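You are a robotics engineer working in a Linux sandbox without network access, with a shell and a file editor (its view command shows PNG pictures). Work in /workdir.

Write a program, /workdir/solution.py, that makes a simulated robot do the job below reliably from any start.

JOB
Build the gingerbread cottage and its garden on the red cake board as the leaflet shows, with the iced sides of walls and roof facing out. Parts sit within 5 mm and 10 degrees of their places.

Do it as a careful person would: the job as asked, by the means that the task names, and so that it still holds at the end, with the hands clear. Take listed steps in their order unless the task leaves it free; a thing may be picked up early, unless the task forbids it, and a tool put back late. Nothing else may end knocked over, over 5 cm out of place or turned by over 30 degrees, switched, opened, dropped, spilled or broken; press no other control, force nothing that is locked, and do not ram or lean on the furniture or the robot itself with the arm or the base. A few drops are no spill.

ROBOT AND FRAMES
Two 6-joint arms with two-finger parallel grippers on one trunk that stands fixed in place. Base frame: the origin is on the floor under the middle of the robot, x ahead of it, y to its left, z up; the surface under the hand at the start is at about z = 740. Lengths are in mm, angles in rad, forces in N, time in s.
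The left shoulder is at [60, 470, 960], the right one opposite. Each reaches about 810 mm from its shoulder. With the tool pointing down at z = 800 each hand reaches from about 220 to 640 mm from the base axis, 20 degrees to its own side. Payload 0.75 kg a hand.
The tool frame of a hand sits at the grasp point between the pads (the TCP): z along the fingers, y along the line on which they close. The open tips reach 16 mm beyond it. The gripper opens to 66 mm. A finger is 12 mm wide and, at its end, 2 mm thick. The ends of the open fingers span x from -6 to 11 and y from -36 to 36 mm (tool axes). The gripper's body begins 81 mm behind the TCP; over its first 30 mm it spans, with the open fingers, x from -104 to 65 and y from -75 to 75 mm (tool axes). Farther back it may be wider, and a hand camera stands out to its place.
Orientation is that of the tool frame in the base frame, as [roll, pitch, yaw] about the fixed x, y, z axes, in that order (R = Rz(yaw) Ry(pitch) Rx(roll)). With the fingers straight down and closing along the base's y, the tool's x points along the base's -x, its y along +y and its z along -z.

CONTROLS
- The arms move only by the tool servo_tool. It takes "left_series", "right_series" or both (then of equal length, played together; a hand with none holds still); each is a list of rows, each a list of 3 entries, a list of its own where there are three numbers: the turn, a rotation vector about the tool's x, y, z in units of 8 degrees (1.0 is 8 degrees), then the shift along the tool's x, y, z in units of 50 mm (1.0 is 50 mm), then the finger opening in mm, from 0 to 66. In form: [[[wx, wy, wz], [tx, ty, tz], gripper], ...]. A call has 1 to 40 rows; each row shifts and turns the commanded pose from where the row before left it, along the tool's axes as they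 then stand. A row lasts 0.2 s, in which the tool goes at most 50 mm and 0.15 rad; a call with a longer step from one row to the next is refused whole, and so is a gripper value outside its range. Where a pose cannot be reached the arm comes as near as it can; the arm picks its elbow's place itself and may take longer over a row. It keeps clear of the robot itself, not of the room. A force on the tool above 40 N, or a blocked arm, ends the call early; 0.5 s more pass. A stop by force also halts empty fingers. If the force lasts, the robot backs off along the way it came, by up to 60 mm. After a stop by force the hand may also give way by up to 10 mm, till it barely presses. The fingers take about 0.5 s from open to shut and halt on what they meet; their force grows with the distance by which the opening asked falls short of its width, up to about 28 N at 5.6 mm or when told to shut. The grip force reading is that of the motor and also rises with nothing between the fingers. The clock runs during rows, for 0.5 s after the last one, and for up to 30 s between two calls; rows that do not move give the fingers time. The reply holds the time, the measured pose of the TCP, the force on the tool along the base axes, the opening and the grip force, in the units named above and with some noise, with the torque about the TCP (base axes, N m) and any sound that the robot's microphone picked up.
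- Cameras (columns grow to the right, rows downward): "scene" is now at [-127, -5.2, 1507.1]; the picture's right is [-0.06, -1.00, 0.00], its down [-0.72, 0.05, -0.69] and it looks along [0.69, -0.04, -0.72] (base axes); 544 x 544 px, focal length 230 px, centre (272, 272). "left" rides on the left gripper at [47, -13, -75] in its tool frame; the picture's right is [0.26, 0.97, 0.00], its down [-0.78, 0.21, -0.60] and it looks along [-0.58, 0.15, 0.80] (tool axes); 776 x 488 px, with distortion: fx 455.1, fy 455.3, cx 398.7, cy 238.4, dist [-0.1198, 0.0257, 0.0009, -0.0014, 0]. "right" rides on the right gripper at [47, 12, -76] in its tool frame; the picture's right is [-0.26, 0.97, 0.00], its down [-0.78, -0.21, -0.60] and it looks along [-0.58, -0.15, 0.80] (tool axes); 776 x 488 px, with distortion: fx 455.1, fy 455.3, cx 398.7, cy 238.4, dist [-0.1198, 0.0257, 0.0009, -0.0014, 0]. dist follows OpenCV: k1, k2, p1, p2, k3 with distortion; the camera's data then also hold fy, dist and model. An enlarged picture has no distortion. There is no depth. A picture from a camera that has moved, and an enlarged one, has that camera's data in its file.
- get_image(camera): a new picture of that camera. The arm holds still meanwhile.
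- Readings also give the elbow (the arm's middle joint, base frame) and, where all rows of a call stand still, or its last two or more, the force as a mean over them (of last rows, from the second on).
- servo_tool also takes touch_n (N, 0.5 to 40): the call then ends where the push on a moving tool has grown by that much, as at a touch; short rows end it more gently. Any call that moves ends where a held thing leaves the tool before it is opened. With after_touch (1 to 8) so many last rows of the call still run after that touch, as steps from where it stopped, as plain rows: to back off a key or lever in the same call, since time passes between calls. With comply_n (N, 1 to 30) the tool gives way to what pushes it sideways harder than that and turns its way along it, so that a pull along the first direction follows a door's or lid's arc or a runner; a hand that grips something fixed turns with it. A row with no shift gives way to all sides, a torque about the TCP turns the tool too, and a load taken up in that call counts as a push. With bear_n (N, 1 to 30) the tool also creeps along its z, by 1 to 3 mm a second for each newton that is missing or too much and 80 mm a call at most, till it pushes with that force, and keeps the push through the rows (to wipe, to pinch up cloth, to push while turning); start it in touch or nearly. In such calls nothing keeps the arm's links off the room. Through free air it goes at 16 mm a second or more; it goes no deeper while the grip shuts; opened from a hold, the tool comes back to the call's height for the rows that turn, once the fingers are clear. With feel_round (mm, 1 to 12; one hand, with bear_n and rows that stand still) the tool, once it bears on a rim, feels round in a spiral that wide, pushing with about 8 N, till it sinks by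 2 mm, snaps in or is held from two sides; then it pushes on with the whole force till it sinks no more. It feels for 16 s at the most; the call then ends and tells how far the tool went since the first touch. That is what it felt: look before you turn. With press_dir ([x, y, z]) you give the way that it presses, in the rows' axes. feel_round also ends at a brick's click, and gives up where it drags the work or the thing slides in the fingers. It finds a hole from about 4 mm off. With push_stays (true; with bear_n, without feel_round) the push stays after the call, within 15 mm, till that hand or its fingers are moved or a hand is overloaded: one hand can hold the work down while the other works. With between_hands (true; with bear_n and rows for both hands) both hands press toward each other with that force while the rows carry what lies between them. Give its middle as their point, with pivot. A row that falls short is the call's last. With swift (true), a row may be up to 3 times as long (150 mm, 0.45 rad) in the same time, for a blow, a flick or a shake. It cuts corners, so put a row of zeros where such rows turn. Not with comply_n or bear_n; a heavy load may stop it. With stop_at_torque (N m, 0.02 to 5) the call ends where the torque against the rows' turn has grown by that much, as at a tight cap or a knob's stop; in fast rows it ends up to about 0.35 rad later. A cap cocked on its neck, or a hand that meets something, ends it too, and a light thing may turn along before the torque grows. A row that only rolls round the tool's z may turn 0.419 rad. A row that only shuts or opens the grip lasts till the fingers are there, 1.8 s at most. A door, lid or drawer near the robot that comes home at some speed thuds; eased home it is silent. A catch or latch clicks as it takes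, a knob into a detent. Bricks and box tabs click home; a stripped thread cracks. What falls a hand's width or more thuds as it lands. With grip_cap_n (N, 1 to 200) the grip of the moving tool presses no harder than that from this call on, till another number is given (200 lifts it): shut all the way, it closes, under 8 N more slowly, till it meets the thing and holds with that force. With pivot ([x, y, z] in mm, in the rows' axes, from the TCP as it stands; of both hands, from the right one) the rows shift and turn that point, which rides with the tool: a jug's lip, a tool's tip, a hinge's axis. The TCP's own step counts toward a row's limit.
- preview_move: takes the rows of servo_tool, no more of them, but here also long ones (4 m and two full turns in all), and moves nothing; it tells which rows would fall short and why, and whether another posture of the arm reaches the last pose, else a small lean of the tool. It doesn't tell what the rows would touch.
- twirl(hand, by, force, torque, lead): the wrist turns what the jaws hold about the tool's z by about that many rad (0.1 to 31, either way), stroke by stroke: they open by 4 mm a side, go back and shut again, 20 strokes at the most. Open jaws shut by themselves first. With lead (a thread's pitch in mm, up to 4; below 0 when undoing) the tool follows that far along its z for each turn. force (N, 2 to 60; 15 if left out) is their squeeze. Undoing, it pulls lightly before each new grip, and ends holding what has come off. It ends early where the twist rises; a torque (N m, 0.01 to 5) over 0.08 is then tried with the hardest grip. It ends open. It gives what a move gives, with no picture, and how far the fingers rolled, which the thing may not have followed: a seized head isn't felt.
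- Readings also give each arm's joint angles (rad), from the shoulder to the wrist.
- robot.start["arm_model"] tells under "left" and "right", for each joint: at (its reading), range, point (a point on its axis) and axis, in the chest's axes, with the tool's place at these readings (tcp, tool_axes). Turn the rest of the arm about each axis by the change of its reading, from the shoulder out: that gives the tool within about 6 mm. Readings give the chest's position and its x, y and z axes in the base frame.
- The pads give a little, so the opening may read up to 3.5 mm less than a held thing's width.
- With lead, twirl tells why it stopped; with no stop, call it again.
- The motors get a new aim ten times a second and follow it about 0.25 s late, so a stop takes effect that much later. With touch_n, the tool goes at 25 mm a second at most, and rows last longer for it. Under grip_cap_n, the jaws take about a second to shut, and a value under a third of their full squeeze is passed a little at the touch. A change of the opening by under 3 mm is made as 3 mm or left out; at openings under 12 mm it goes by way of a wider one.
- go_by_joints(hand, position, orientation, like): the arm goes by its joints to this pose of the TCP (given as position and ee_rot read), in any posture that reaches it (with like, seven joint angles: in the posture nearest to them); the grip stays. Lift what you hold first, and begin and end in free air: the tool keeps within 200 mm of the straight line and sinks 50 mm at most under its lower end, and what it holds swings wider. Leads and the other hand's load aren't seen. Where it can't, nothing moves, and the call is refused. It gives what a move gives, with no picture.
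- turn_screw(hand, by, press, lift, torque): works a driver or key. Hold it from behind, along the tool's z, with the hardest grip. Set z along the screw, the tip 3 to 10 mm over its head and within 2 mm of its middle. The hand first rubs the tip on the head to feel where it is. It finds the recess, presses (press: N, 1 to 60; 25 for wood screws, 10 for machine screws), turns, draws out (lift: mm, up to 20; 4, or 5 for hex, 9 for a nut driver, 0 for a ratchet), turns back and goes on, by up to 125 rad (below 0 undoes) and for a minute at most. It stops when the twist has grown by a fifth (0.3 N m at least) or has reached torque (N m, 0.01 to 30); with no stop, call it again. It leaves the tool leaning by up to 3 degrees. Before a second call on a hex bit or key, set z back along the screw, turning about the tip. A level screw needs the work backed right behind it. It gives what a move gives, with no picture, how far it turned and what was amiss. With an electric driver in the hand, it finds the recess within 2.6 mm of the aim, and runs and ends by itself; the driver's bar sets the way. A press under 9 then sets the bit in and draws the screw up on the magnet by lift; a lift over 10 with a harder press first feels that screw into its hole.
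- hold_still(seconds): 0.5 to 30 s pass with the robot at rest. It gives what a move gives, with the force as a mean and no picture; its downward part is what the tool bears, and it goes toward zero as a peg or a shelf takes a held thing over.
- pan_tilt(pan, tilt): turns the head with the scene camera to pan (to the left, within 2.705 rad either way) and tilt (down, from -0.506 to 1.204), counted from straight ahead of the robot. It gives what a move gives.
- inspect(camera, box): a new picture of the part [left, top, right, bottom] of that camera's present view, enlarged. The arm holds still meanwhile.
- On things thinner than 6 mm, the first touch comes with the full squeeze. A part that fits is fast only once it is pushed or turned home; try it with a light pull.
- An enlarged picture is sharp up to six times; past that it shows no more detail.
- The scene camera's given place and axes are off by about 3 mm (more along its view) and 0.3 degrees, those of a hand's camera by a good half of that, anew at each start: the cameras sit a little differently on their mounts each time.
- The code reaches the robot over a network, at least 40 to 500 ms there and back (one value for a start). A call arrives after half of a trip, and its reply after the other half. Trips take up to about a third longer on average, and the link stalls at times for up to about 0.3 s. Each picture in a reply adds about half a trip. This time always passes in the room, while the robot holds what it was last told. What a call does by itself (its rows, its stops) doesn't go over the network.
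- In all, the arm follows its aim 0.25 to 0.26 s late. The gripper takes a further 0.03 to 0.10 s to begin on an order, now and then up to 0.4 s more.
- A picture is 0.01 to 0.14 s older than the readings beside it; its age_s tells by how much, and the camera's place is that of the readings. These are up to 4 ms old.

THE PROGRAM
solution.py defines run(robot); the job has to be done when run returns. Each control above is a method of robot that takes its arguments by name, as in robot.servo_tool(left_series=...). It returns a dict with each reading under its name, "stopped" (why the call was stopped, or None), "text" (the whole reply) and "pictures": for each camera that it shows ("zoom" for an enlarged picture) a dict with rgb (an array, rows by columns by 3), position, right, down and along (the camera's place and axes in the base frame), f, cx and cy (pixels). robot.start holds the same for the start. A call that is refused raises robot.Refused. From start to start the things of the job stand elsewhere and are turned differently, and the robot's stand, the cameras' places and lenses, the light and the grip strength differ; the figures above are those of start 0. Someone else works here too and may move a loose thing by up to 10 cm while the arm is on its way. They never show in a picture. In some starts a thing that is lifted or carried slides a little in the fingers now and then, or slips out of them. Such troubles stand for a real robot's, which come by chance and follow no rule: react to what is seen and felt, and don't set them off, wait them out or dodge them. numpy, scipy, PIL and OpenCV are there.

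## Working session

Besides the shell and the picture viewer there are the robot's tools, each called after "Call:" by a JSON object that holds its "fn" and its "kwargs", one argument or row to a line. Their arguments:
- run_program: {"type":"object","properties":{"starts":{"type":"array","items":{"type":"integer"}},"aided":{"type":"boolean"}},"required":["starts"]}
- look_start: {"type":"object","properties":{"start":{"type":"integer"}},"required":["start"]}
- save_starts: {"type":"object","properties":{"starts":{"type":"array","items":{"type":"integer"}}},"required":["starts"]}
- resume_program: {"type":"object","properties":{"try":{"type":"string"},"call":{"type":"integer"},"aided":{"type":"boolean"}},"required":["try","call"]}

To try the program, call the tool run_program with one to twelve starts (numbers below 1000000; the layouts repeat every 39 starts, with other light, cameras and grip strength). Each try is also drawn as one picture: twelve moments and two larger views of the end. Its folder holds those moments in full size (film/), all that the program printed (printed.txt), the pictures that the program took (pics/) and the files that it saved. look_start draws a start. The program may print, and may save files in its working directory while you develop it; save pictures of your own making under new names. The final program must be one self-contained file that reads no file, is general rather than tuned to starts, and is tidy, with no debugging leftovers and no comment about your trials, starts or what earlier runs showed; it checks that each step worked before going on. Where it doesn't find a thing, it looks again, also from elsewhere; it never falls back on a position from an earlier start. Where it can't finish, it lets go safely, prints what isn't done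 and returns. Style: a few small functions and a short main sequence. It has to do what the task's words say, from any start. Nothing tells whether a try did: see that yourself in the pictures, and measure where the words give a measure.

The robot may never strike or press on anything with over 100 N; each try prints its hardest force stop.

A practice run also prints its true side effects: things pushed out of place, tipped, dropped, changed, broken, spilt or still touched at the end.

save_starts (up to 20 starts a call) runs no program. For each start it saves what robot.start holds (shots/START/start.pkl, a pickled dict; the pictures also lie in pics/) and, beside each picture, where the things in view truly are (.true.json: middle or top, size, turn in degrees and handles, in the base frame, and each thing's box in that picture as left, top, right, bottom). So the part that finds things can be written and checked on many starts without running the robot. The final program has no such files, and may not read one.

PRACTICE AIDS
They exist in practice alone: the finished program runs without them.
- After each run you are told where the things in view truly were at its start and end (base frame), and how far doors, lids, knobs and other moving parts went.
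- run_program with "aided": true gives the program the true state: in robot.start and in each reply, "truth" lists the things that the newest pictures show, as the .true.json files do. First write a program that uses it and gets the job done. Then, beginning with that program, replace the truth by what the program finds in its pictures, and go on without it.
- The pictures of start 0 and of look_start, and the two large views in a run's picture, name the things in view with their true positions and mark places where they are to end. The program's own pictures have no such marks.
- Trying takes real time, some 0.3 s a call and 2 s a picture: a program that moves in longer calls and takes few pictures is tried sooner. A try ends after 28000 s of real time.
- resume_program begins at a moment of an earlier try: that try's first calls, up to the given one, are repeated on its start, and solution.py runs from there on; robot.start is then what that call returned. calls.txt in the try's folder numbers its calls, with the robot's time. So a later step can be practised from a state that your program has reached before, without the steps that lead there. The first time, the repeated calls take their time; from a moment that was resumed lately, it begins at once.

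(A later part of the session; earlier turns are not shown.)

```bash
cd /workdir; cat src/e_plan.py
```

```text
# ---------------------------------------------------------------- parts and their grasps

Hold = namedtuple('Hold', 'hand tool width opening')
Plan = namedtuple('Plan', 'cost hold meeting taker', defaults=(None, None, None))
STANDOFF, LIFT, HOVER = 55, 45, 30
DETOUR = 3
ON_TABLE = np.array([1, 1, 0.01, 0.01, 0.01, 0.35])
RESTING, JUST_LET_GO = np.array([1.5, 1.5, 0.25, 2, 2, 2]), np.array([1.5, 1.5, 2, 4, 4, 2])


class Grasps(namedtuple('Grasps', 'tools widths openings flaws')):
    """Tool poses in a part's frame, with the part's width there, the opening to come with, and a cost."""

    def hold(self, hand, k):
        return Hold(hand, self.tools[k], self.widths[k], self.openings[k])

    def plan(self, hand, costs):
        return Plan(costs.min(), self.hold(hand, costs.argmin()))


def alike_grasps(tools, width, gape, flaws):
    return Grasps(tools, *np.broadcast_arrays(width, width + gape, flaws + np.zeros(len(tools))))


def joined(*grasps):
    return Grasps(*map(np.concatenate, zip(*grasps)))


def pinches(shape, spots, closing, width, flaws=0.0, rolls=(0,), gape=16):
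    """Pinches at these spots of a part, from all sides."""
    leans = turn(closing, np.arange(0, 360, 15))[:, None] @ frame(-Z, np.cross(Z, closing)) @ turn(Z, rolls)
    leans = leans.reshape(-1, 4, 4) @ shift(*-PAD)
    tools = np.concatenate([shift(*spot) @ leans for spot in spots])
    flaws = np.repeat(flaws + norm(np.array(spots) - shape.middle, axis=1) / 80, len(leans))
    x, y, z = abs(apply(inv(tools), thinned(shape.cloud, 4)) - PAD + 90 * Z).transpose(2, 0, 1)
    between = (x < 38 - z / 3) & (z < 96)
    fits = np.where(between, (z > 62) & (y < width / 2 + 1.2), z > 26).all(1)
    return alike_grasps(tools[fits], width, gape, flaws[fits])


def edge_pinches(x, heights, width, gape):
    """Pinches across the edges of a cookie, for when it lies flat."""
    choices = itertools.product((0, 180), {x, -x}, heights, range(-30, 31, 15), (1, -1))
    tools = [turn(Z, side) @ shift(across, 2.3 - 5 * np.sin(np.radians(abs(lean))), z) @ turn(X, lean)
             @ frame(Y, up * Z) @ shift(-PAD[0], 0, -16) for side, across, z, lean, up in choices]
    return alike_grasps(np.array(tools), width, gape, 5)


def cookie_grasps(shape, *edges):
    spots, inset = insets([loop[:, ::2] for loop in shape.faces[0][0]], 1)
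    rings = [thinned(spots[abs(inset - depth) < 0.6], 3 + shape.radius / 5) for depth in (5, 9, 14, 20)]
    return joined(edge_pinches(*edges), *[pinches(shape, np.insert(ring, 1, 0, 1), Y, 6, flaw, rolls=(0, 180))
                                          for ring, flaw in zip(rings, (1.2, 0.5, 0.15, 0)) if len(ring)])


def chimney_grasps(shape):
    spots = np.array([(0, 0, 20), (0, 0, 25), (6, 0, 24), (-6, 0, 24)])
    return joined(pinches(shape, spots, Y, 24.5), pinches(shape, spots[:, [1, 0, 2]], X, 30))


def lollipop_grasps(shape):
    """Pinches on the ball, square to the stick or slanting. The thin stick doesn't bear a grip."""
    return joined(*[pinches(shape, [52.5 * Z], unit(Y + slant * Z), 21, abs(slant) + (16 - gape) / 12, gape=gape)
                    for slant in (0, 0.4, -0.4, 0.8, -0.8) for gape in (16, 7)])


def gumdrop_grasps(shape):
    spots, flaws = np.outer([5, 9, 11.5, 14], Z), np.array([0.4, 0, 0.1, 0.6])
    end_on = shift(z=10) @ frame(X, Y) @ turn(Z, [0, 180]) @ shift(*-PAD)
    return joined(pinches(shape, spots, Y, 17.5, flaws), pinches(shape, spots, Y, 17.5, flaws + 0.6, gape=7),
                  alike_grasps(end_on, 20, 14, 1.5))


def handles(places, width):
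    """Pinches from above on what stands at these places of a plate."""
    leans = turn(Y, [-20, -10, 0, 10, 20])[:, None] @ turn(Z, [0, 180])
    leans = shift(z=5) @ leans.reshape(-1, 4, 4) @ frame(-Z, X) @ shift(*-PAD)
    tools = np.concatenate([place @ leans for place in places])
    return alike_grasps(tools, width, 16, 10 * (1 + tools[:, 2, 2]))


class Site(Body):
    """Where a part can be put: the length, direction and play of the way in, and the parts that bear it there."""

    def __init__(self, plate, local, stroke, way_out=Z, play=1.3, bearers=()):
        super().__init__('site', None, plate, local)
        self.stroke, self.way_out, self.play, self.bearers = stroke, way_out, play, bearers

    def seat(self, height=0):
        """The part's pose at this height over its seat, which moves along with the bearers."""
        offsets = [body.centre - apply(body.site.pose, body.shape.middle) for body in self.bearers]
        return shift(*np.mean(offsets or [0 * Z], 0)) @ self.pose @ shift(*height * self.way_out)

    def exit(self):
        """The straight move that takes a part from its seat to well over it."""
        return self.pose[:3, :3] @ self.way_out * (self.stroke + HOVER)


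class Part(Body):
    """A part with its site, holders and resting poses in which to grasp it anew, and the turns that leave it alike."""

    def __init__(self, name, shape, grasps, site, holders=(), rests=(), alike=1, leeway=RESTING):
        super().__init__(name, shape)
        self.grasps, self.site, self.holders, self.rests, self.leeway = grasps, site, holders, rests, leeway
        self.turns, self.is_round = turn(Z, np.arange(alike) * 360 / alike), alike > 2

    def hinges(self):
        return pose(self.pose[:3, :3].T, self.shape.middle)

    def shun(self, tool):
        """Adds to the cost of the grasps that are like this one."""
        distances, degrees = gap(self.turns[:, None] @ tool, self.grasps.tools)
        self.grasps = self.grasps._replace(flaws=self.grasps.flaws + ((distances < 10) & (degrees < 20)).any(0))


# ---------------------------------------------------------------- planning

class Obstacles:
    def __init__(self, bodies):
        self.tree = cKDTree(np.concatenate([body.points for body in bodies]), 32, balanced_tree=False)

    def room(self, points, margins, most=12):
        """The least room, up to the most that matters, that sets of points have beyond their margins."""
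        distances = self.tree.query(points, eps=0.1, distance_upper_bound=most + np.max(margins))[0]
        return (np.minimum(distances, points[..., 2] - TABLE) - margins).min(-1).clip(max=most)


def crowding(room, least):
    return np.where(room > least, 1.5 * (1 - room / 12) ** 2, np.inf)


def access(hand, poses, grasps, way_out, obstacles, least):
    """For each pose of a part and each grasp, the cost of getting the fingers there and of taking the way out."""
    tools = shift(*3 * unit(way_out)) @ poses[:, None] @ grasps.tools
    costs = np.max([hand.strain(t) for t in (tools, tools @ shift(z=-STANDOFF), shift(*way_out) @ tools)], 0)
    rooms = np.full((2,) + costs.shape, 12.0)
    stations = [(0, tools, grasps.widths), (0, tools, grasps.openings),
                (1, tools @ shift(z=-25), grasps.openings), (1, shift(*20 * unit(way_out)) @ tools, grasps.widths)]
    for share in (slice(0, 24), slice(24, None, 9), slice(25, None, 2)):
        for k, station, openings in stations:
            live = np.nonzero(np.isfinite(costs) & (rooms.min(0) > least))
            room = obstacles.room(*hand.hull(station[live], openings[live[1]], share))
            rooms[k][live] = np.minimum(rooms[k][live], room)
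    return costs + crowding(rooms, least).mean(0) + grasps.flaws


def favoured(costs, count):
    """Draws indices, those with low costs most often."""
    odds = np.exp((costs.min() - costs) / 0.5)
    return RANDOM.choice(len(costs), count, p=odds / odds.sum())


def cheapest(plans):
    return min(plans, key=lambda plan: plan.cost)


def way_out(part):
    """The straight move that frees a part from where it is."""
    return part.site.exit() if norm((part.pose - part.site.pose)[:3, 3]) < part.site.stroke + 5 else LIFT * Z


class Planner:
    """Finds the holds by which a part gets to a site. Cookies may change hands on the way; sweets are too small."""

    def __init__(self, part, hands, obstacles, meeting, least):
        self.part, self.hands, self.obstacles, self.meeting, self.least = part, hands, obstacles, meeting, least
        self.at = cache(lambda site: self.starts(site.seat(), site.exit()))

    def starts(self, where, way_out):
        """Each hand's grasps of the part in a pose, each from its best side and with the cost of holding it so."""
        grasps, turns = self.part.grasps, self.part.turns
        costs = {hand: access(hand, where @ turns, grasps, way_out, self.obstacles, self.least) for hand in self.hands}
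        return {hand: grasps._replace(tools=turns[cost.argmin(0)] @ grasps.tools, flaws=cost.min(0))
                for hand, cost in costs.items()}

    def from_rest(self, starts, site):
        ends = self.at(site)
        return self.best(site, [(hand, grasps, grasps.flaws + ends[hand].flaws) for hand, grasps in starts.items()])

    def from_hold(self, hand, site):
        """A plan from a hand's present hold. Where it has no hand-over, its tool is turned to suit the seat."""
        tool, width, turns = inv(self.part.pose) @ hand.pose, hand.hold.width, self.part.turns
        start = alike_grasps(tool[None], width, hand.hold.opening - width, 0)
        costs = access(hand, site.seat() @ turns, start, site.exit(), self.obstacles, self.least - 1.3)
        return self.best(site, [(hand, start._replace(tools=turns[costs.argmin()] @ start.tools), costs.min(0))])

    def onward(self, stop, site, stops):
        """The cost from a stopover to a site, for sweets perhaps by way of one more."""
        def cost(here, there):
            return DETOUR + self.from_rest(self.at(here), there).cost

        return min([cost(stop, site)] + [cost(stop, via) + cost(via, site) for via in stops if self.part.is_round])

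    def best(self, site, options):
        plans = [starts.plan(hand, direct) for hand, starts, direct in options]
        for count, (hand, starts, _) in itertools.product((1, 2), options):
            if cheapest(plans).cost > DETOUR * count + starts.flaws.min() + 1 and not self.part.is_round:
                plans.append(self.relay(hand, starts, site, count))
        return cheapest(plans)

    def relay(self, hand, starts, site, count, tries=2500):
        """The best of many random chains of holds with this many hand-overs."""
        grasps, hands, best = self.part.grasps, [hand, hand.other, hand][:count + 1], Plan(np.inf)
        stages = [starts] + [grasps] * (count - 1) + [self.at(site)[hands[-1]]]
        if not all(np.isfinite(stage.flaws).any() for stage in stages):
            return best
        for k, stage in enumerate(stages):
            picks = favoured(stage.flaws, tries)
            stages[k] = Grasps(*(column[picks] for column in stage))
            stages[k].tools[:] = RANDOM.choice(self.part.turns if k else [np.eye(4)], tries) @ stages[k].tools
        offsets = [inv(given.tools) @ taken.tools for given, taken in zip(stages, stages[1:])]
        meetings, strains = zip(*map(self.meet, hands, offsets))
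        costs = DETOUR * count + sum(strains) + sum(stage.flaws for stage in stages)
        for n in np.argsort(costs)[:700]:
            if costs[n] + 0.3 >= best.cost:
                break
            holds = [stage.hold(hand, n) for stage, hand in zip(stages, hands)]
            cost = costs[n] + sum(self.closeness(meetings[k][n], *holds[k:k + 2]) for k in range(count))
            best = cheapest([best, Plan(cost, holds[0], meetings[0][n], holds[1])])
        return best

    def meet(self, giver, offsets):
        """For each offset from the giving to the taking tool, an easy and low pose of the giver, and its cost."""
        places = self.meeting + RANDOM.uniform((-30, -60, 0), (40, 60, 120), (4000, 3)) + self.part.shape.radius * Z
        pool = random_poses(places)
        own = giver.strain(pool) + (pool[:, 2, 2] + 0.4).clip(0) + (places[:, 2] - places[:, 2].min()) / 150
        choices = favoured(own, (len(offsets), 30))
        takers = pool[choices] @ offsets[:, None]
        strain = np.maximum(giver.other.strain(takers), giver.other.strain(takers @ shift(z=-STANDOFF)))
        strain += own[choices] + (takers[..., 2, 2] + 0.4).clip(0) + 3 * (offsets[:, None, 2, 2] - 0.2).clip(0)
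        return pool[choices[np.arange(len(offsets)), strain.argmin(1)]], strain.min(1)

    def closeness(self, meeting, giver, taker):
        """The cost of two grippers' nearness to each other and to other things, as the one comes and the other goes."""
        where, backing = meeting @ inv(giver.tool), straight(shift(), shift(z=-STANDOFF), 3)
        given, margins = giver.hand.hull(meeting @ backing, (giver.width + giver.opening) / 2)
        taken, _ = taker.hand.hull(where @ taker.tool @ backing, (taker.width + taker.opening) / 2)
        room = self.obstacles.room(apply(where, self.part.shape.cloud[::5]), 12)
        for hold, still, moving in ((giver, given[0], taken), (taker, taken[0], given)):
            if room > 4:
                solid = np.vstack([still, apply(where @ hold.tool, hold.hand.shape.cloud)])
                distances, _ = cKDTree(solid, balanced_tree=False).query(moving, distance_upper_bound=30)
                room = min(room, (distances - margins).min())
        is_clear = room > 4 and self.obstacles.room(np.vstack([given, taken]), margins + 13).min() > 0
        return crowding(room, 4) if is_clear else np.inf


def sweep(corners):
    """Closely spaced joint angles along a path through these corners."""
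    levers = np.array([600, 600, 450, 250, 250, 150])
    return np.concatenate([np.linspace(a, b, int(norm((b - a) * levers) / 15) + 2)[1:]
                           for a, b in zip(corners, corners[1:])])


def route(hand, goal, obstacles):
    """A path to these true joint angles that keeps the gripper, the forearm and the load clear."""
    points, margins = hand.hull(np.eye(4), hand.opening)
    if hand.load:
        load = apply(inv(hand.pose) @ hand.load.pose, thinned(hand.load.shape.cloud, 7))
        points, margins = np.vstack([points, load]), np.append(margins, np.full(len(load), 2))
    bone = np.outer(np.linspace(0, FOREARM, 9), Z)
    margins = np.append(margins, np.full(len(bone), 30))

    def room(angles, among=obstacles):
        _, fore, tool = links(hand.side, angles)
        return among.room(np.vstack([apply(tool, points), apply(fore, bone)]), margins, 26)

    def escape(angles):
        """Short steps away from the other hand, till there is room."""
        moves = pose(position=15 * unit(RANDOM.normal(size=(40, 3))))
        trials = joints_for(hand.side, moves @ tool_pose(hand.side, angles))
        best = max([angles, *trials[np.isfinite(trials).all(1)]], key=lambda trial: room(trial, other_hand))
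        return [angles] + (escape(best) if min(room(best, other_hand) - 1, 20) > room(angles, other_hand) else [])

    start, at_start, at_goal = hand.angles, room(hand.angles), room(goal)
    other_hand = Obstacles(hand.other.pieces())
    ends = escape(start), escape(goal)
    for attempt in range(400):
        leaving, coming = ends if attempt % 2 == 0 or attempt < 60 else ([start], [goal])
        lifts = RANDOM.uniform(0, min(0.05 * attempt, 0.7), (2, 1)) * np.eye(6)[1]
        vias = [leaving[-1], coming[-1]] - lifts + RANDOM.normal(size=(2, 6)) * (attempt > 12) * RANDOM.uniform(0, 0.3)
        path = sweep([*leaving, *vias.clip(np.minimum(LOWEST, goal), np.maximum(HIGHEST, goal)), *coming[::-1]])
        steps = np.arange(len(path))
        need = np.minimum(at_start - 4 + 2 * steps, at_goal - 4 + 2 * steps[::-1]).clip(max=25 - attempt / 30)
        if all(room(path[k]) >= need[k] for k in RANDOM.permutation(steps)):
            return path
    raise Setback(f'no free way for the {hand.side} arm')
```

```bash
cd /workdir; cat src/g_skills.py
```

```text
# ---------------------------------------------------------------- skills

IN_REACH = 445
Gait = namedtuple('Gait', 'stride pace lift')
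DRAWING, CARRYING, CREEPING = Gait(18, 5, -1.5), Gait(22, 5, 9), Gait(150, 2, 0)


def foot(part, site):
    """The points of a part that go into a site first."""
    heights = part.shape.cloud @ site.way_out
    return thinned(part.shape.cloud[heights < heights.min() + 5], 6)


def misfit(part, site):
    """How high each point of a part's foot is over its seat, and how far the foot is off its way in."""
    points = foot(part, site)
    offsets = apply(inv(upright_seat(part, site)) @ part.pose, points) - points
    heights = offsets @ site.way_out
    return heights, norm(offsets - np.outer(heights, site.way_out), axis=1).max()


def upright_seat(part, site, height=0):
    """The pose at this height over a seat; a round part keeps its turn about its own axis."""
    seat = site.seat(height)
    return frame(seat[:3, 2], part.pose[:3, 0], seat[:3, 3]) if part.is_round else seat


def tool_over(site, part, hand, height):
    return upright_seat(part, site, height) @ inv(part.pose) @ hand.pose


def is_seated(bench, part, site):
    if not part.parent or bench.holder(part):
        return False
    if part.is_round:
        heights, aside = misfit(part, site)
        return heights.max() < 3.2 and aside < 4 and part.pose[2, 2] > 0.98
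    middle = shift(*part.shape.middle)
    distances, degrees = gap(site.pose @ part.turns @ middle, part.pose @ middle)
    return distances.min() < 4.2 and degrees.min() < 6.5


def see(bench, part, hands, leeway=None):
    if bench.look(part, hands, leeway) < DOUBTFUL:
        raise Setback(f'the {part.name} is not where it was thought to be')


def approach(bench, part, hold, onlookers):
    """Brings open fingers from their standoff round a part by sight."""
    hand, play = hold.hand, min((hold.opening - hold.width) / 4, 2)
    sag, planned = hand.sag, part.points
    for back in (22, *((14, 12) if play < 2 else ()), 0, 0, 0):
        see(bench, part, [hand, *onlookers])
        distance, degrees = gap(hand.pose @ shift(*PAD), part.pose @ hold.tool @ shift(*PAD))
        is_blocked = hand.pressing(sag) > 11.5
        if distance < (4.5 if is_blocked else play) and degrees < 4:
            return
        if is_blocked and distance < 10 or not onlookers and part.strayed(planned) > 7:
            raise Setback(f'the {part.name} does not lie as it was thought to')
        hand.home_in(part.pose @ hold.tool @ shift(z=-back))


def close_on(bench, part, hold, onlookers=()):
    """Goes to a part and shuts the fingers on it; backs away where that fails."""
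    hand = hold.hand
    hand.hold = hold
    hand.grip(hold.opening)
    bench.travel(hand, part.pose @ hold.tool @ shift(z=-STANDOFF))
    standoff = hand.pose
    try:
        approach(bench, part, hold, onlookers)
        hand.grip(0)
        if not hold.width - 4.5 < hand.opening < hold.width + 3:
            raise Setback(f'the fingers missed the {part.name}')
    except Setback:
        part.shun(hold.tool)
        hand.grip(hold.opening)
        hand.steer(standoff)
        raise


def take(bench, part, hold, onlookers=()):
    close_on(bench, part, hold, onlookers)
    hand = hold.hand
    hand.load, hand.pinch.local = part, shift(*PAD)
    part.put(hand.pose @ inv(hold.tool), hand.pinch)


def let_go(hand):
    """Opens the fingers and draws them away."""
    hand.load = None
    hand.grip(hand.hold.opening)
    hand.steer(hand.pose @ shift(z=-STANDOFF))


def pick_up(bench, part, hold):
    lift, part.home = way_out(part), (part.parent, part.local)
    take(bench, part, hold)
    hold.hand.steer(shift(*lift) @ hold.hand.pose)


def hand_over(bench, part, meeting, hold):
    giver = hold.hand.other
    bench.travel(giver, meeting)
    see(bench, part, [giver])
    take(bench, part, hold, [giver])
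    let_go(giver)


def line_up(bench, part, hand, site, hands):
    """Brings a part's foot just over the mouth of a site, and tells whether it is near enough to go on."""
    for above in (12, 6, 4, 4, 4, 4, 4):
        points = apply(inv(hand.pose) @ part.pose, foot(part, site))
        hand.home_in(tool_over(site, part, hand, site.stroke + above), points, site.pose[:3, :3] @ site.way_out)
        see(bench, part, hands)
        heights, aside = misfit(part, site)
        if aside < site.play and heights.mean() < site.stroke + 8:
            break
    return aside < site.play + 2


def stir(hand, radius):
    """Goes round a small level circle and back to its middle, and keeps pressing as before."""
    circle = turn(Z, np.arange(0, 361, 30))[:, :3, 0] * radius
    hand.follow(hand.angles_for(pose(position=[*circle, 0 * X]) @ hand.pose), pace=3)


def dip(bench, part, hand, site, hands):
    """Dips a stick into its bore by the shoulder alone, which strays only along a known arc. Stirs it off the rim."""
    swing = np.eye(6)[1] / 1000
    rise = (tool_pose(hand.side, hand.angles - swing) @ inv(hand.pose) @ part.pose - part.pose)[:3, 3]
    mouth = Site(site.parent, site.local @ shift(z=site.stroke - 1.5), 1.5, unit(rise) @ site.pose[:3, :3], site.play)
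    line_up(bench, part, hand, mouth, hands)
    hand.follow([hand.angles + swing * (misfit(part, mouth)[0].mean() + 4) / norm(rise)], pace=4)
    for radius in (0, 1.5, 2.5):
        if radius:
            stir(hand, radius)
        see(bench, part, hands)
        heights, aside = misfit(part, site)
        if heights.mean() < site.stroke - 2 or aside > 3.5:
            return aside < 3


def lower(bench, part, hand, site, hands):
    """Lowers a part in steps, with a look and a correction at each. Tells whether it got deep enough to settle."""
    (heights, aside), stalls, enough = misfit(part, site), 0, np.clip(0.55 * site.stroke, 2.2 + site.play, 7)
    while (heights.mean() > 2 or heights.max() > min(enough, 4.5)) and stalls < 3 and aside < 4:
        before = heights.mean()
        height = max(before - (6 if stalls else 22), -1)
        hand.steer(tool_over(site, part, hand, height), pace=5)
        see(bench, part, hands)
        heights, aside = misfit(part, site)
        if heights.mean() > min(height + 4, before - 2):
            stalls += 3 if heights.mean() > site.stroke - 1.5 else 1
    return aside < 4 and heights.max() <= enough


def enter(bench, part, hand, site, hands):
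    """Gets a held part from over a site down into it, and starts afresh where it catches."""
    sag, step = hand.sag, (bench, part, hand, site, hands)
    for _ in range(3):
        if (dip if site.play < 0.75 else line_up)(*step) and lower(*step):
            return
        hand.unwind(sag)
    raise Setback(f'the {part.name} has caught on its way in')


def ease_in(bench, part, hand, site):
    """Sets a held part into a site by sight and lets go."""
    bench.travel(hand, site.seat(site.stroke + HOVER) @ inv(part.pose) @ hand.pose)
    hands = bench.watch(part, tool_over(site, part, hand, site.stroke / 2))
    try:
        see(bench, part, hands)
        enter(bench, part, hand, site, hands)
    except Setback:
        hand.steer(tool_over(site, part, hand, site.stroke + HOVER))
        raise
    part.put(part.pose, site.parent)
    let_go(hand)
    see(bench, part, hands, JUST_LET_GO)


def set_down(bench, hand):
    """Lays a held part as low as it will lie on a bare spot of the tray."""
    part, obstacles = hand.load, Obstacles(bench.bodies(hand))
    held = inv(hand.pose) @ part.pose
    load, middle = apply(held, thinned(part.shape.cloud, 9)), apply(held, [part.shape.middle])
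    tools = random_poses(bench.tray.centre + RANDOM.uniform(-90, 90, (8000, 3)))
    tools[:, 2, 3] += TABLE + PLATE + 2 - apply(tools, load)[..., 2].min(1)
    costs = hand.strain(tools) + hand.strain(shift(z=LIFT) @ tools) + apply(tools, middle)[:, 0, 2] / 8
    for tool in tools[np.argsort(costs)[:np.isfinite(costs).sum()]]:
        is_bare = obstacles.room(apply(shift(z=6) @ tool, load), 0) > 6
        if is_bare and obstacles.room(*hand.hull(tool, hand.hold.opening)) > 1:
            bench.travel(hand, shift(z=LIFT) @ tool)
            hand.steer(tool, pace=5)
            part.put(part.pose, bench.tray)
            return let_go(hand)


def notice_losses(bench):
    """Fingers that have shut fully have lost their part. It is first looked for where it came from."""
    for hand in bench.hands:
        if hand.load and hand.opening < 1.5:
            if hand.load.rides_on(hand):
                hand.load.parent, hand.load.local = hand.load.home
            hand.load = None
            hand.steer(shift(z=30) @ hand.pose)


def advance(bench, part, site):
    """Takes a part one stage nearer to a site."""
    holder = bench.holder(part)
    plan, site = bench.plan(part, site)
    bench.park(plan.hold.hand.other)
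    if not holder:
        return pick_up(bench, part, plan.hold)
    part.put(holder.pose @ inv(plan.hold.tool), holder.pinch)
    return hand_over(bench, part, plan.meeting, plan.taker) if plan.taker else ease_in(bench, part, holder, site)


@contextmanager
def retrying(bench):
    try:
        yield
    except bench.troubles as trouble:
        print(f'Setback: {trouble}.')


def install(bench, part, site, is_done=is_seated):
    """Works on a part till it is seen to sit in a site. After a setback it looks more closely."""
    setbacks, is_upset = 0, False
    for _ in range(25):
        try:
            notice_losses(bench)
            if is_upset and setbacks % 4 == 0 and bench.holder(part):
                set_down(bench, bench.holder(part))
            bench.find(part, closely=is_upset)
            if is_done(bench, part, site):
                return
            advance(bench, part, site)
            is_upset = False
        except bench.troubles as trouble:
            print(f'Setback: {trouble}.')
            setbacks, is_upset = setbacks + 1, True
            if setbacks > 10:
                break
    raise Setback(f'the {part.name} could not be set in its place')


def drag(bench, plate, goal, gait):
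    """Slides a plate by a handle in strides, and bears its front up or down by the gait's lift meanwhile."""
    hold = bench.handle(plate, goal)
    hand = hold.hand
    bench.park(hand.other)
    close_on(bench, plate, hold)
    start, sag, end = hand.pose, hand.sag, goal @ inv(plate.pose) @ hand.pose
    try:
        for tool in [start, start, *straight(start, end, int(gap(start, end)[0] / gait.stride) + 2)]:
            hand.steer(shift(z=gait.lift) @ tool, gait.pace)
        hand.steer(end, gait.pace)
        hand.unwind(sag, rows=10)
    finally:
        plate.local = shift(*(hand.pose - start)[:2, 3]) @ plate.local
        let_go(hand)


def is_on_plate(bench, part, site):
    return part.parent in bench.plates


def clear_way(bench, plate, goal):
    """Puts up the loose parts that a plate would meet on its way to a goal."""
    ways = np.linspace(0, (goal - plate.pose)[:3, 3], 10)
    for part in bench.parts:
        if part.parent is bench.table and bench.lies_on(plate, part.centre - ways, part.shape.radius + 5).any():
            install(bench, part, [*bench.stopovers(part), part.site][0], is_on_plate)


def slide(bench, plate, x, gait, slack=20):
    """Slides a plate over the table to this distance from the robot, but no farther off than it stood at first."""
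    goal = shift(min(x - plate.site.pose[0, 3], 0)) @ plate.site.pose
    if gap(plate.pose, goal)[0] > slack - 3:
        clear_way(bench, plate, goal)
    for _ in range(6):
        with retrying(bench):
            bench.park(*bench.hands)
            bench.find_plate(plate)
            if gap(plate.pose, goal)[0] < slack:
                return
            drag(bench, plate, goal, gait)
    print(f'The {plate.name} would not slide to its place.')


def install_all(bench, parts):
    for part in parts:
        install(bench, part, part.site)


def all_stand(bench, parts):
    for part in parts:
        with retrying(bench):
            bench.find(part)
    return all(is_seated(bench, part, part.site) for part in parts)


def plant(bench, parts, pushes=4):
    """Sets the garden's parts with the board in reach and eases that back; anew where one tips on the way."""
    board = bench.board
    slide(bench, board, IN_REACH, DRAWING, slack=15)
    install_all(bench, parts)
    if not pushes:
        return print('The board stays drawn near, since the garden tips when it is pushed back.')
    slide(bench, board, max(board.pose[0, 3], board.site.pose[0, 3] - 25), CREEPING)
    if not all_stand(bench, parts):
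        plant(bench, parts, pushes - 1)


def build(bench):
    """Follows the leaflet. The board is drawn by its front rings, so their gumdrops come when it is back."""
    parts = bench.parts
    all_stand(bench, parts)
    slide(bench, bench.board, IN_REACH, DRAWING, slack=15)
    install_all(bench, parts[:2])
    slide(bench, bench.rack, IN_REACH, DRAWING)
    install_all(bench, parts[2:8])
    slide(bench, bench.rack, np.inf, CARRYING)
    plant(bench, parts[8:-2])
    install_all(bench, parts[-2:])
    with retrying(bench):
        bench.park(*bench.hands)
    install_all(bench, [part for part in parts if not any(part in other.site.bearers for other in parts)])


def finish(bench):
    """Empties and parks the hands, and tells what isn't done."""
    for hand in bench.hands:
        with suppress(*bench.troubles):
            if hand.load:
                set_down(bench, hand)
        with suppress(*bench.troubles):
            bench.park(hand)
    missing = [part.name for part in bench.parts if not is_seated(bench, part, part.site)]
    print('Not in place: ' + ', '.join(missing) + '.' if missing else 'All parts are in their places.')


def run(robot):
    bench = Bench(robot)
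    try:
        bench.survey()
        for hand in bench.hands:
            bench.calibrate(hand)
        build(bench)
    except bench.troubles as trouble:
        print(f'Stopped: {trouble}.')
    finish(bench)
```

```bash
cd /workdir; cat src/f_bench.py
```

```text
# ---------------------------------------------------------------- the table and what is on it

SIGHT = 105


def plates(table):
    """The cake board, the rack and the tray, each with the rings or the holder by which it can be drawn."""
    board, rack, tray = board_shape(), rack_shape(), tray_shape()
    return [Part(name, shape, grasps, Site(table, np.eye(4), 0), leeway=2 * ON_TABLE) for name, shape, grasps in (
        ('board', board, handles([RING_PLACES[2] @ shift(y=-30)], 42)),
        ('rack', rack, handles(RACK_SLOTS[:2], 18)),
        ('tray', tray, handles([TRAY_RINGS[1] @ shift(y=25)], 33)))]


def batch(name, shape, grasping, sites, holders=(), edges=(), spares=(), **more):
    """Parts of one kind, one for each site. Those without a holder to start in have to be found."""
    grasps = grasping(shape, *edges)
    parts = [Part(name, shape, grasps, site, [*spares, *holders], **more) for site in sites]
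    for part, holder in zip(parts, holders):
        part.parent, part.local = holder.parent, holder.local
    return parts


def sites(plate, places, stroke=0, **more):
    return [Site(plate, place, stroke, **more) for place in places]


def cottage(board, rack):
    """The parts of the cottage, in the leaflet's order."""
    sides, ends = HOUSE @ turn(Z, [180, 0]), HOUSE @ turn(Z, [-90, 90]) @ shift(y=-45)
    slopes = sides @ shift(z=PEAK) @ turn(X, SLOPE - 90) @ shift(y=-3, z=-91.7)
    slots = [Site(rack, place, depth) for place, depth in zip(RACK_SLOTS, RACK_DEPTHS)]
    walls = batch('side wall', wall_shape(), cookie_grasps, sites(board, sides @ shift(y=-45), 9), slots[:2],
                  edges=(56.8, (42, 50, 58), 16.3, 3.5))
    front, back = sites(board, ends, 66, bearers=walls)
    edges = (56.8, (10, 17, 24), 16.3, 3.5)
    gables = (batch('door gable', gable_shape(True), cookie_grasps, [front], slots[4:5], edges)
              + batch('window gable', gable_shape(False), cookie_grasps, [back], slots[5:], edges))
    door = batch('door', door_shape(), cookie_grasps, sites(board, [DOOR_PLACE], 11.5), sites(rack, [RACK_DOOR], 12.8),
                 edges=(0, (10, 22), 24, 14), spares=sites(board, FENCE_PLACES, 11.5), alike=2)
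    roofs = batch('roof panel', roof_shape(), cookie_grasps, sites(board, slopes, 10, way_out=-Y, bearers=gables),
                  slots[2:4], edges=(57.3, [47.7], 15.5, 4.5))
    ridge = sites(board, [HOUSE @ shift(z=PEAK - 4.8) @ ACROSS], 12, bearers=roofs)
    chimney = batch('chimney', chimney_shape(), chimney_grasps, ridge, sites(rack, [RACK_CHIMNEY], 6), alike=2)
    return walls + gables + door + roofs + chimney


def garden(board, tray):
    """The parts of the garden, in the leaflet's order."""
    slots, beds = sites(board, FENCE_PLACES, 11.5), sites(board, RING_PLACES, 5.5, play=0.8)
    rings, headings = sites(tray, TRAY_RINGS, 4.2, play=0.8), turn(Z, np.arange(0, 360, 30))
    lollipop_rests = headings @ shift(20, 0, 10.7) @ turn(Y, 81) @ shift(z=-52.5)
    gumdrop_rests = [shift(), *headings @ shift(z=8.6) @ turn(Y, 92) @ shift(z=-10)]
    return (batch('tree', tree_shape(), cookie_grasps, sites(board, TREE_PLACES, 12),
                  sites(tray, TRAY_TREES[::-1], 12.5), edges=(0, [8], 18, 14), spares=slots, alike=2)
            + batch('lollipop', lollipop_shape(), lollipop_grasps, sites(board, LOLLIPOP_PLACES, 16.3, play=0.7),
                    rests=lollipop_rests, alike=18)
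            + batch('fence', fence_shape(), cookie_grasps, slots, sites(tray, TRAY_FENCES[::-1], 12.5),
                    edges=(0, (10, 20), 54, 11), spares=slots, alike=2)
            + batch('purple gumdrop', gumdrop_shape(PURPLE), gumdrop_grasps, beds[:2], spares=rings,
                    rests=gumdrop_rests, alike=18)
            + batch('yellow gumdrop', gumdrop_shape(YELLOW), gumdrop_grasps, beds[2:], spares=rings,
                    rests=gumdrop_rests, alike=18))


class Bench:
    """The robot and its model of the table."""

    def __init__(self, robot):
        self.troubles = Setback, robot.Refused
        self.hands = left, right = Hand(robot, 'left'), Hand(robot, 'right')
        left.other, right.other = right, left
        self.eye = Camera(robot, 'scene', None, camera_pose(robot.start['pictures']['scene']))
        self.table = Body('table')
        self.board, self.rack, self.tray = self.plates = plates(self.table)
        self.fixtures = [Body('trunk', Shape(box(60, 180, -600, 600, 825, 835, DARK), 12), sharp=False),
                         Body('leaflet', leaflet_shape(), sharp=False)]
        self.parts = cottage(self.board, self.rack) + garden(self.board, self.tray)

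    def bodies(self, *left_out):
        """All that has been found, but for these bodies."""
        arms = [piece for hand in self.hands if hand not in left_out for piece in hand.pieces()]
        things = [thing for thing in self.plates + self.parts if thing.parent and self.holder(thing) not in left_out]
        return arms + [thing for thing in things if thing not in left_out] + self.fixtures

    def holder(self, part):
        return next((hand for hand in self.hands if hand.load is part), None)

    def is_free(self, site):
        resting = [part for part in self.parts if part.parent and not self.holder(part)]
        return all(norm((part.centre - site.pose[:3, 3])[:2]) > 25 for part in resting)

    def stopovers(self, part):
        """Sites on the barest spot of the tray, one for each pose in which a part can rest, and its free holders."""
        spots = level(list(itertools.product(range(-110, 111, 10), range(-90, 91, 10))), 0)
        points = np.concatenate([body.points for body in self.bodies(part, *self.hands)])
        rooms, _ = cKDTree(points[points[:, 2] > TABLE + PLATE + 6, :2]).query(apply(self.tray.pose, spots)[:, :2])
        spot = spots[rooms.clip(max=part.shape.radius + 25).argmax()]
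        return [*(Site(self.tray, shift(*spot) @ rest, 0, rest[2, :3], play=4) for rest in part.rests),
                *filter(self.is_free, part.holders)]

    def plan(self, part, site, least=2.5):
        """The best way to get a part to a site, or else to a stopover on the way there."""
        hand, obstacles = self.holder(part), Obstacles(self.bodies(part, *self.hands))
        planner = Planner(part, self.hands, obstacles, self.board.centre * (1, 0.5, 1) + (-65, 0, 50), least)
        start = hand or planner.starts(part.pose, way_out(part))
        leg = partial(planner.from_hold if hand else planner.from_rest, start)
        plan, end, stops = leg(site), site, self.stopovers(part)
        total = plan.cost
        for stop in stops:
            if total > DETOUR + (1 if part.is_round else 4) and (first := leg(stop)).cost < total:
                cost = first.cost + planner.onward(stop, site, stops)
                if cost < total:
                    plan, end, total = first, stop, cost
        if np.isfinite(total):
            return plan, end
        if least < 0:
            raise Setback(f'no way to bring the {part.name} to its place')
        return self.plan(part, site, least - 1)

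    def handle(self, plate, goal):
        """The best hold by which to slide a plate to a goal."""
        obstacles, grasps = Obstacles(self.bodies(plate, *self.hands)), plate.grasps
        costs = [access(hand, plate.pose[None], grasps, LIFT * Z, obstacles, 2.5)[0] + hand.strain(goal @ grasps.tools)
                 for hand in self.hands]
        plan = cheapest(map(grasps.plan, self.hands, costs))
        if not np.isfinite(plan.cost):
            raise Setback(f'no hold on the {plate.name}')
        return plan.hold

    def travel(self, hand, tool, attempts=3):
        goal = hand.angles_for(tool)
        try:
            if abs(goal - hand.angles).max() > 0.06:
                hand.follow(route(hand, goal, Obstacles(self.bodies(hand))), pace=38)
        except Shortfall:
            if attempts == 1:
                raise
            self.travel(hand, tool, attempts - 1)

    def park(self, *hands):
        for hand in hands:
            self.travel(hand, frame(-Z, -X, SHOULDER[hand.side] + (240, 0, 50)))

    def find_plate(self, plate):
        view = self.eye.snap(plate.centre, 200)
        if careful_fit([view], self.bodies(), {plate: 10 * ON_TABLE}, plate).support(plate) < LIKELY:
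            raise Setback(f'the {plate.name} is not to be seen')
        return view

    def survey(self):
        """Finds the board by its colour and the two plates beside it, and lines up the head's camera."""
        self.park(*self.hands)
        view = self.eye.snap((480, 0, TABLE), 450)
        spots = view.spots(patches(colour_map(view, self.fixtures[:1], RED))[0], view.depths(self.fixtures[:1]) - 14)
        middle = np.append((spots.min(0) + spots.max(0))[:2] / 2, TABLE + PLATE)
        for plate, side in zip(self.plates, (0, 1, -1)):
            plate.put(shift(*middle + side * 287 * Y - abs(side) * 10 * X), self.table)
        self.fixtures[1].local = shift(*middle)
        views = [self.find_plate(plate) for plate in self.plates]
        free = {self.eye: (3, 3, 5, 0.3, 0.3, 0.3)} | dict.fromkeys(self.plates, 3 * ON_TABLE)
        Fit(views, self.bodies(), free, rough=())
        for plate in self.plates:
            plate.site.local = plate.local

    def calibrate(self, hand):
        """Finds an arm's bias and how its camera sits."""
        self.travel(hand, frame(-Z, -X, SHOULDER[hand.side] * (0, 0.4, 1) + (self.board.centre[0] - 150) * X))
        views = [self.eye.snap(hand.fingers[0].centre, SIGHT), hand.camera.snap(hand.pose[:3, 3], SIGHT)]
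        for doubt in (3, 1):
            free = {hand: doubt * BIAS_SIGMA, hand.camera: (1.5, 1.5, 1.5, 0.05, 0.05, 0.05)}
            careful_fit(views, self.bodies(), free, hand.fingers[0])
        self.park(hand)

    def snaps(self, body, hands):
        radius = max(body.shape.radius, SIGHT)
        return [camera.snap(body.centre, radius) for camera in [self.eye] + [hand.camera for hand in hands]]

    def look(self, part, hands, leeway=None):
        """Fits the hands, the part and what lies round it to new pictures. Tells the part's support."""
        holder, free = self.holder(part), {hand: hand.doubt * BIAS_SIGMA for hand in hands}
        if holder:
            free[holder.pinch] = holder.looseness()
        else:
            free[part] = part.leeway if leeway is None else leeway
        near = {body: np.repeat([0.4, 0.6], 3) for body in part.site.bearers if norm(body.centre - part.centre) < 150}
        near |= {plate: 0.5 * ON_TABLE for plate in self.plates if 0 < norm(plate.centre - part.centre) < 190}
        fit = careful_fit(self.snaps(part, hands), self.bodies(), free, part, near)
        for hand in hands:
            hand.doubt = 0.3
        return fit.support(part)

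    def viewpoint(self, hand, part, clear_of=()):
        """The pose of a free hand in which its camera adds most to what the head sees of a part."""
        centre, obstacles = part.centre, Obstacles([*self.bodies(hand), *clear_of])
        ways = RANDOM.normal(size=(6000, 3))
        ways[:, 2] = abs(ways[:, 2]) + 0.4
        eyes = centre + unit(ways) * RANDOM.uniform(240, 420, (6000, 1))
        tools = frame(centre - eyes, RANDOM.normal(size=eyes.shape), eyes) @ inv(hand.camera.local)
        strains = hand.strain(tools)
        tools = tools[np.argsort(strains + RANDOM.random(6000))[:min(np.isfinite(strains).sum(), 80)]]
        points, margins = hand.hull(tools, np.full(len(tools), WIDE_OPEN))
        tools = tools[obstacles.room(points[:, ::4], margins[::4], 45) >= 45][:20]
        free, blurs = {part: np.full(6, 3.0), hand: BIAS_SIGMA}, []
        for tool in tools:
            hand.show(joints_for(hand.side, tool), WIDE_OPEN)
            views = [camera.foresee(centre, SIGHT) for camera in (self.eye, hand.camera)]
            rates = np.concatenate([Outline(view, self.bodies(), 4).rates(free) for view in views])
            blurs.append(np.diag(inv(rates.T @ rates + np.eye(12)))[:6].sum())
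        hand.show(hand.angles, hand.opening)
        return tools[np.argmin(blurs)] if blurs else None

    def watch(self, part, foreseen=None):
        """Brings a free hand's camera to bear on a part, as it will be with its holder in the foreseen pose.

        Gives the hands that see it.
        """
        holder, clear_of = self.holder(part), []
        hand = holder.other if holder else min(self.hands, key=lambda hand: norm(SHOULDER[hand.side] - part.centre))
        if foreseen is not None:
            clear_of = [Body(piece.name, piece.shape, None, piece.pose) for piece in holder.pieces()]
            holder.show(holder.angles_for(foreseen), holder.opening)
        tool = self.viewpoint(hand, part, clear_of)
        hand.other.show(hand.other.angles, hand.other.opening)
        if tool is not None:
            if not holder:
                self.park(hand.other)
            hand.grip(WIDE_OPEN)
            self.travel(hand, tool)
        return [hand] * (tool is not None) + [holder] * bool(holder)

    def views_of_table(self):
        """Pictures of the whole table, from the head first and then from the hands."""
        self.park(*self.hands)
        yield self.eye.snap(self.board.site.pose[:3, 3], 450)
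        for plate in self.plates[::-1]:
            for hand in self.watch(plate):
                self.look(plate, [hand])
                yield hand.camera.snap(plate.centre, 300)

    def sightings(self, part, view):
        """Spots on the table where a view shows a part's colour that the model doesn't account for."""
        depths = view.depths(self.bodies(part)) - 0.6 * part.shape.radius
        image, middle = colour_map(view, self.bodies(part), part.shape.colour), self.board.site.pose[:3, 3] - 45 * X
        found = [view.spots(patch, depths).mean(0) for patch in patches(image)]
        return [spot for spot in found if (abs(spot - middle) < (235, 550, 130)).all()][:3]

    def lies_on(self, plate, points, margin=-3):
        return (abs(apply(inv(plate.pose), points)[..., :2]) < plate.shape.edges.max((0, 1))[:2] + margin).all(-1)

    def clearance(self, part):
        """How far a part is over what lies under it; below zero where it would sink in."""
        floor = TABLE + PLATE * np.any([self.lies_on(plate, part.points) for plate in self.plates], 0)
        return (part.points[:, 2] - floor).min()

    def steadiness(self, part):
        """Favours resting poses that lie low."""
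        height = apply(part.pose, part.shape.heart)[2] - TABLE - min(self.clearance(part), 0)
        return np.exp(-height / 16)

    def recognise(self, part, views, spot, former):
        """Gives a part the pose near a spot that suits the views best, and tells its support."""
        heart, pivot = shift(*part.shape.heart), Body('pivot')
        silhouette = Silhouette(views, self.bodies(part), part.shape)
        found, starts, fits = silhouette.guesses(spot), [former @ heart], []
        for guess in [frame(Z, found[0, :3, 0], found[0, :3, 3]), *found]:
            distances, degrees = gap(guess @ part.turns[:, None], np.array(starts))
            if len(starts) < 30 and ((distances > 8) | (degrees > 22)).all():
                starts.append(guess)
        part.parent, part.local = pivot, inv(heart)
        hands = {view.camera.parent: 0.3 * BIAS_SIGMA for view in views[1:]}
        before = snapshot(hands)
        for pivot.local in starts:
            restore(before)
            fit = Fit(views, self.bodies(), {pivot: (2, 2, 2, 6, 6, 6)}, hands, rough=(8, 4)[part.is_round:])
            merit = max(fit.evidence(part), 0.1) * silhouette.cover(pivot.local[None], 0.7)[0] * self.steadiness(part)
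            fits.append((merit * (1 if fits else 1.2), fit))
        best = max(fits, key=lambda pair: pair[0])[1]
        restore(best.state)
        return best.support(part)

    def close_views(self, part):
        """Pictures of a part from two sides, with the hands fitted to them."""
        hands = self.watch(part)
        views = self.snaps(part, hands)
        careful_fit(views, self.bodies(part), {hand: hand.doubt * BIAS_SIGMA for hand in hands}, self.board)
        return views

    def identify(self, part, spot):
        """Looks closely at a spot, and tells whether the part lies there."""
        where, parent = part.pose, part.parent
        if norm(part.centre - spot) > 30:
            part.put(shift(*spot - part.shape.middle), self.table)
        try:
            if self.recognise(part, self.close_views(part), spot, where) < LIKELY:
                return False
            bases = [plate for plate in self.plates if self.lies_on(plate, apply(part.pose, part.shape.heart))]
            fall = self.clearance(part) if abs(self.clearance(part)) < 3.5 else 0
            where, parent = shift(z=-fall) @ part.pose, (bases + [self.table])[0]
            return True
        finally:
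            part.put(where, parent)

    def find_in_hand(self, part):
        """Looks closely at a held part for how it has slid and swivelled between the pads."""
        pinch, sigmas, views = part.parent, 2.5 * self.holder(part).looseness(), self.close_views(part)
        hands = {view.camera.parent: 0.3 * BIAS_SIGMA for view in views[1:]}
        before, fits = snapshot([pinch, *hands]), []
        for degrees in range(0, 360, 15):
            restore(before)
            pinch.local = pinch.local @ turn(Y, degrees)
            fits.append(Fit(views, self.bodies(), {pinch: sigmas}, hands))
        best = max(fits, key=lambda fit: fit.support(part) + 0.06 * (fit is fits[0]))
        restore(best.state if best.support(part) > DOUBTFUL else before)
        return best.support(part) > DOUBTFUL

    def confirms(self, part):
        """Whether a new look bears out where a part is. The farther that moves it, the clearer it has to be."""
        holder, points = self.holder(part), part.points
        before = snapshot([holder, holder.pinch] if holder else [part])
        support = self.look(part, [holder] if holder else [])
        if support > min(LIKELY + 0.15 * part.is_round + (0 if holder else part.strayed(points) / 40), 0.7):
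            return True
        restore(before)

    def find_at_rest(self, part, closely):
        """Looks for a part where it was thought to be, and then anywhere on the table."""
        if part.parent:
            self.park(*self.hands)
            for plate in self.plates:
                self.find_plate(plate)
            if not closely and self.confirms(part) or self.identify(part, part.centre):
                return True
        part.parent = None
        return any(self.identify(part, spot) for view in self.views_of_table() for spot in self.sightings(part, view))

    def find(self, part, closely=False):
        """Makes sure of where a part is, by a glance if that will do."""
        if part.parent and not closely and self.confirms(part):
            return
        if not (self.find_in_hand(part) if self.holder(part) else self.find_at_rest(part, closely)):
            raise Setback(f'the {part.name} is not to be found')
```

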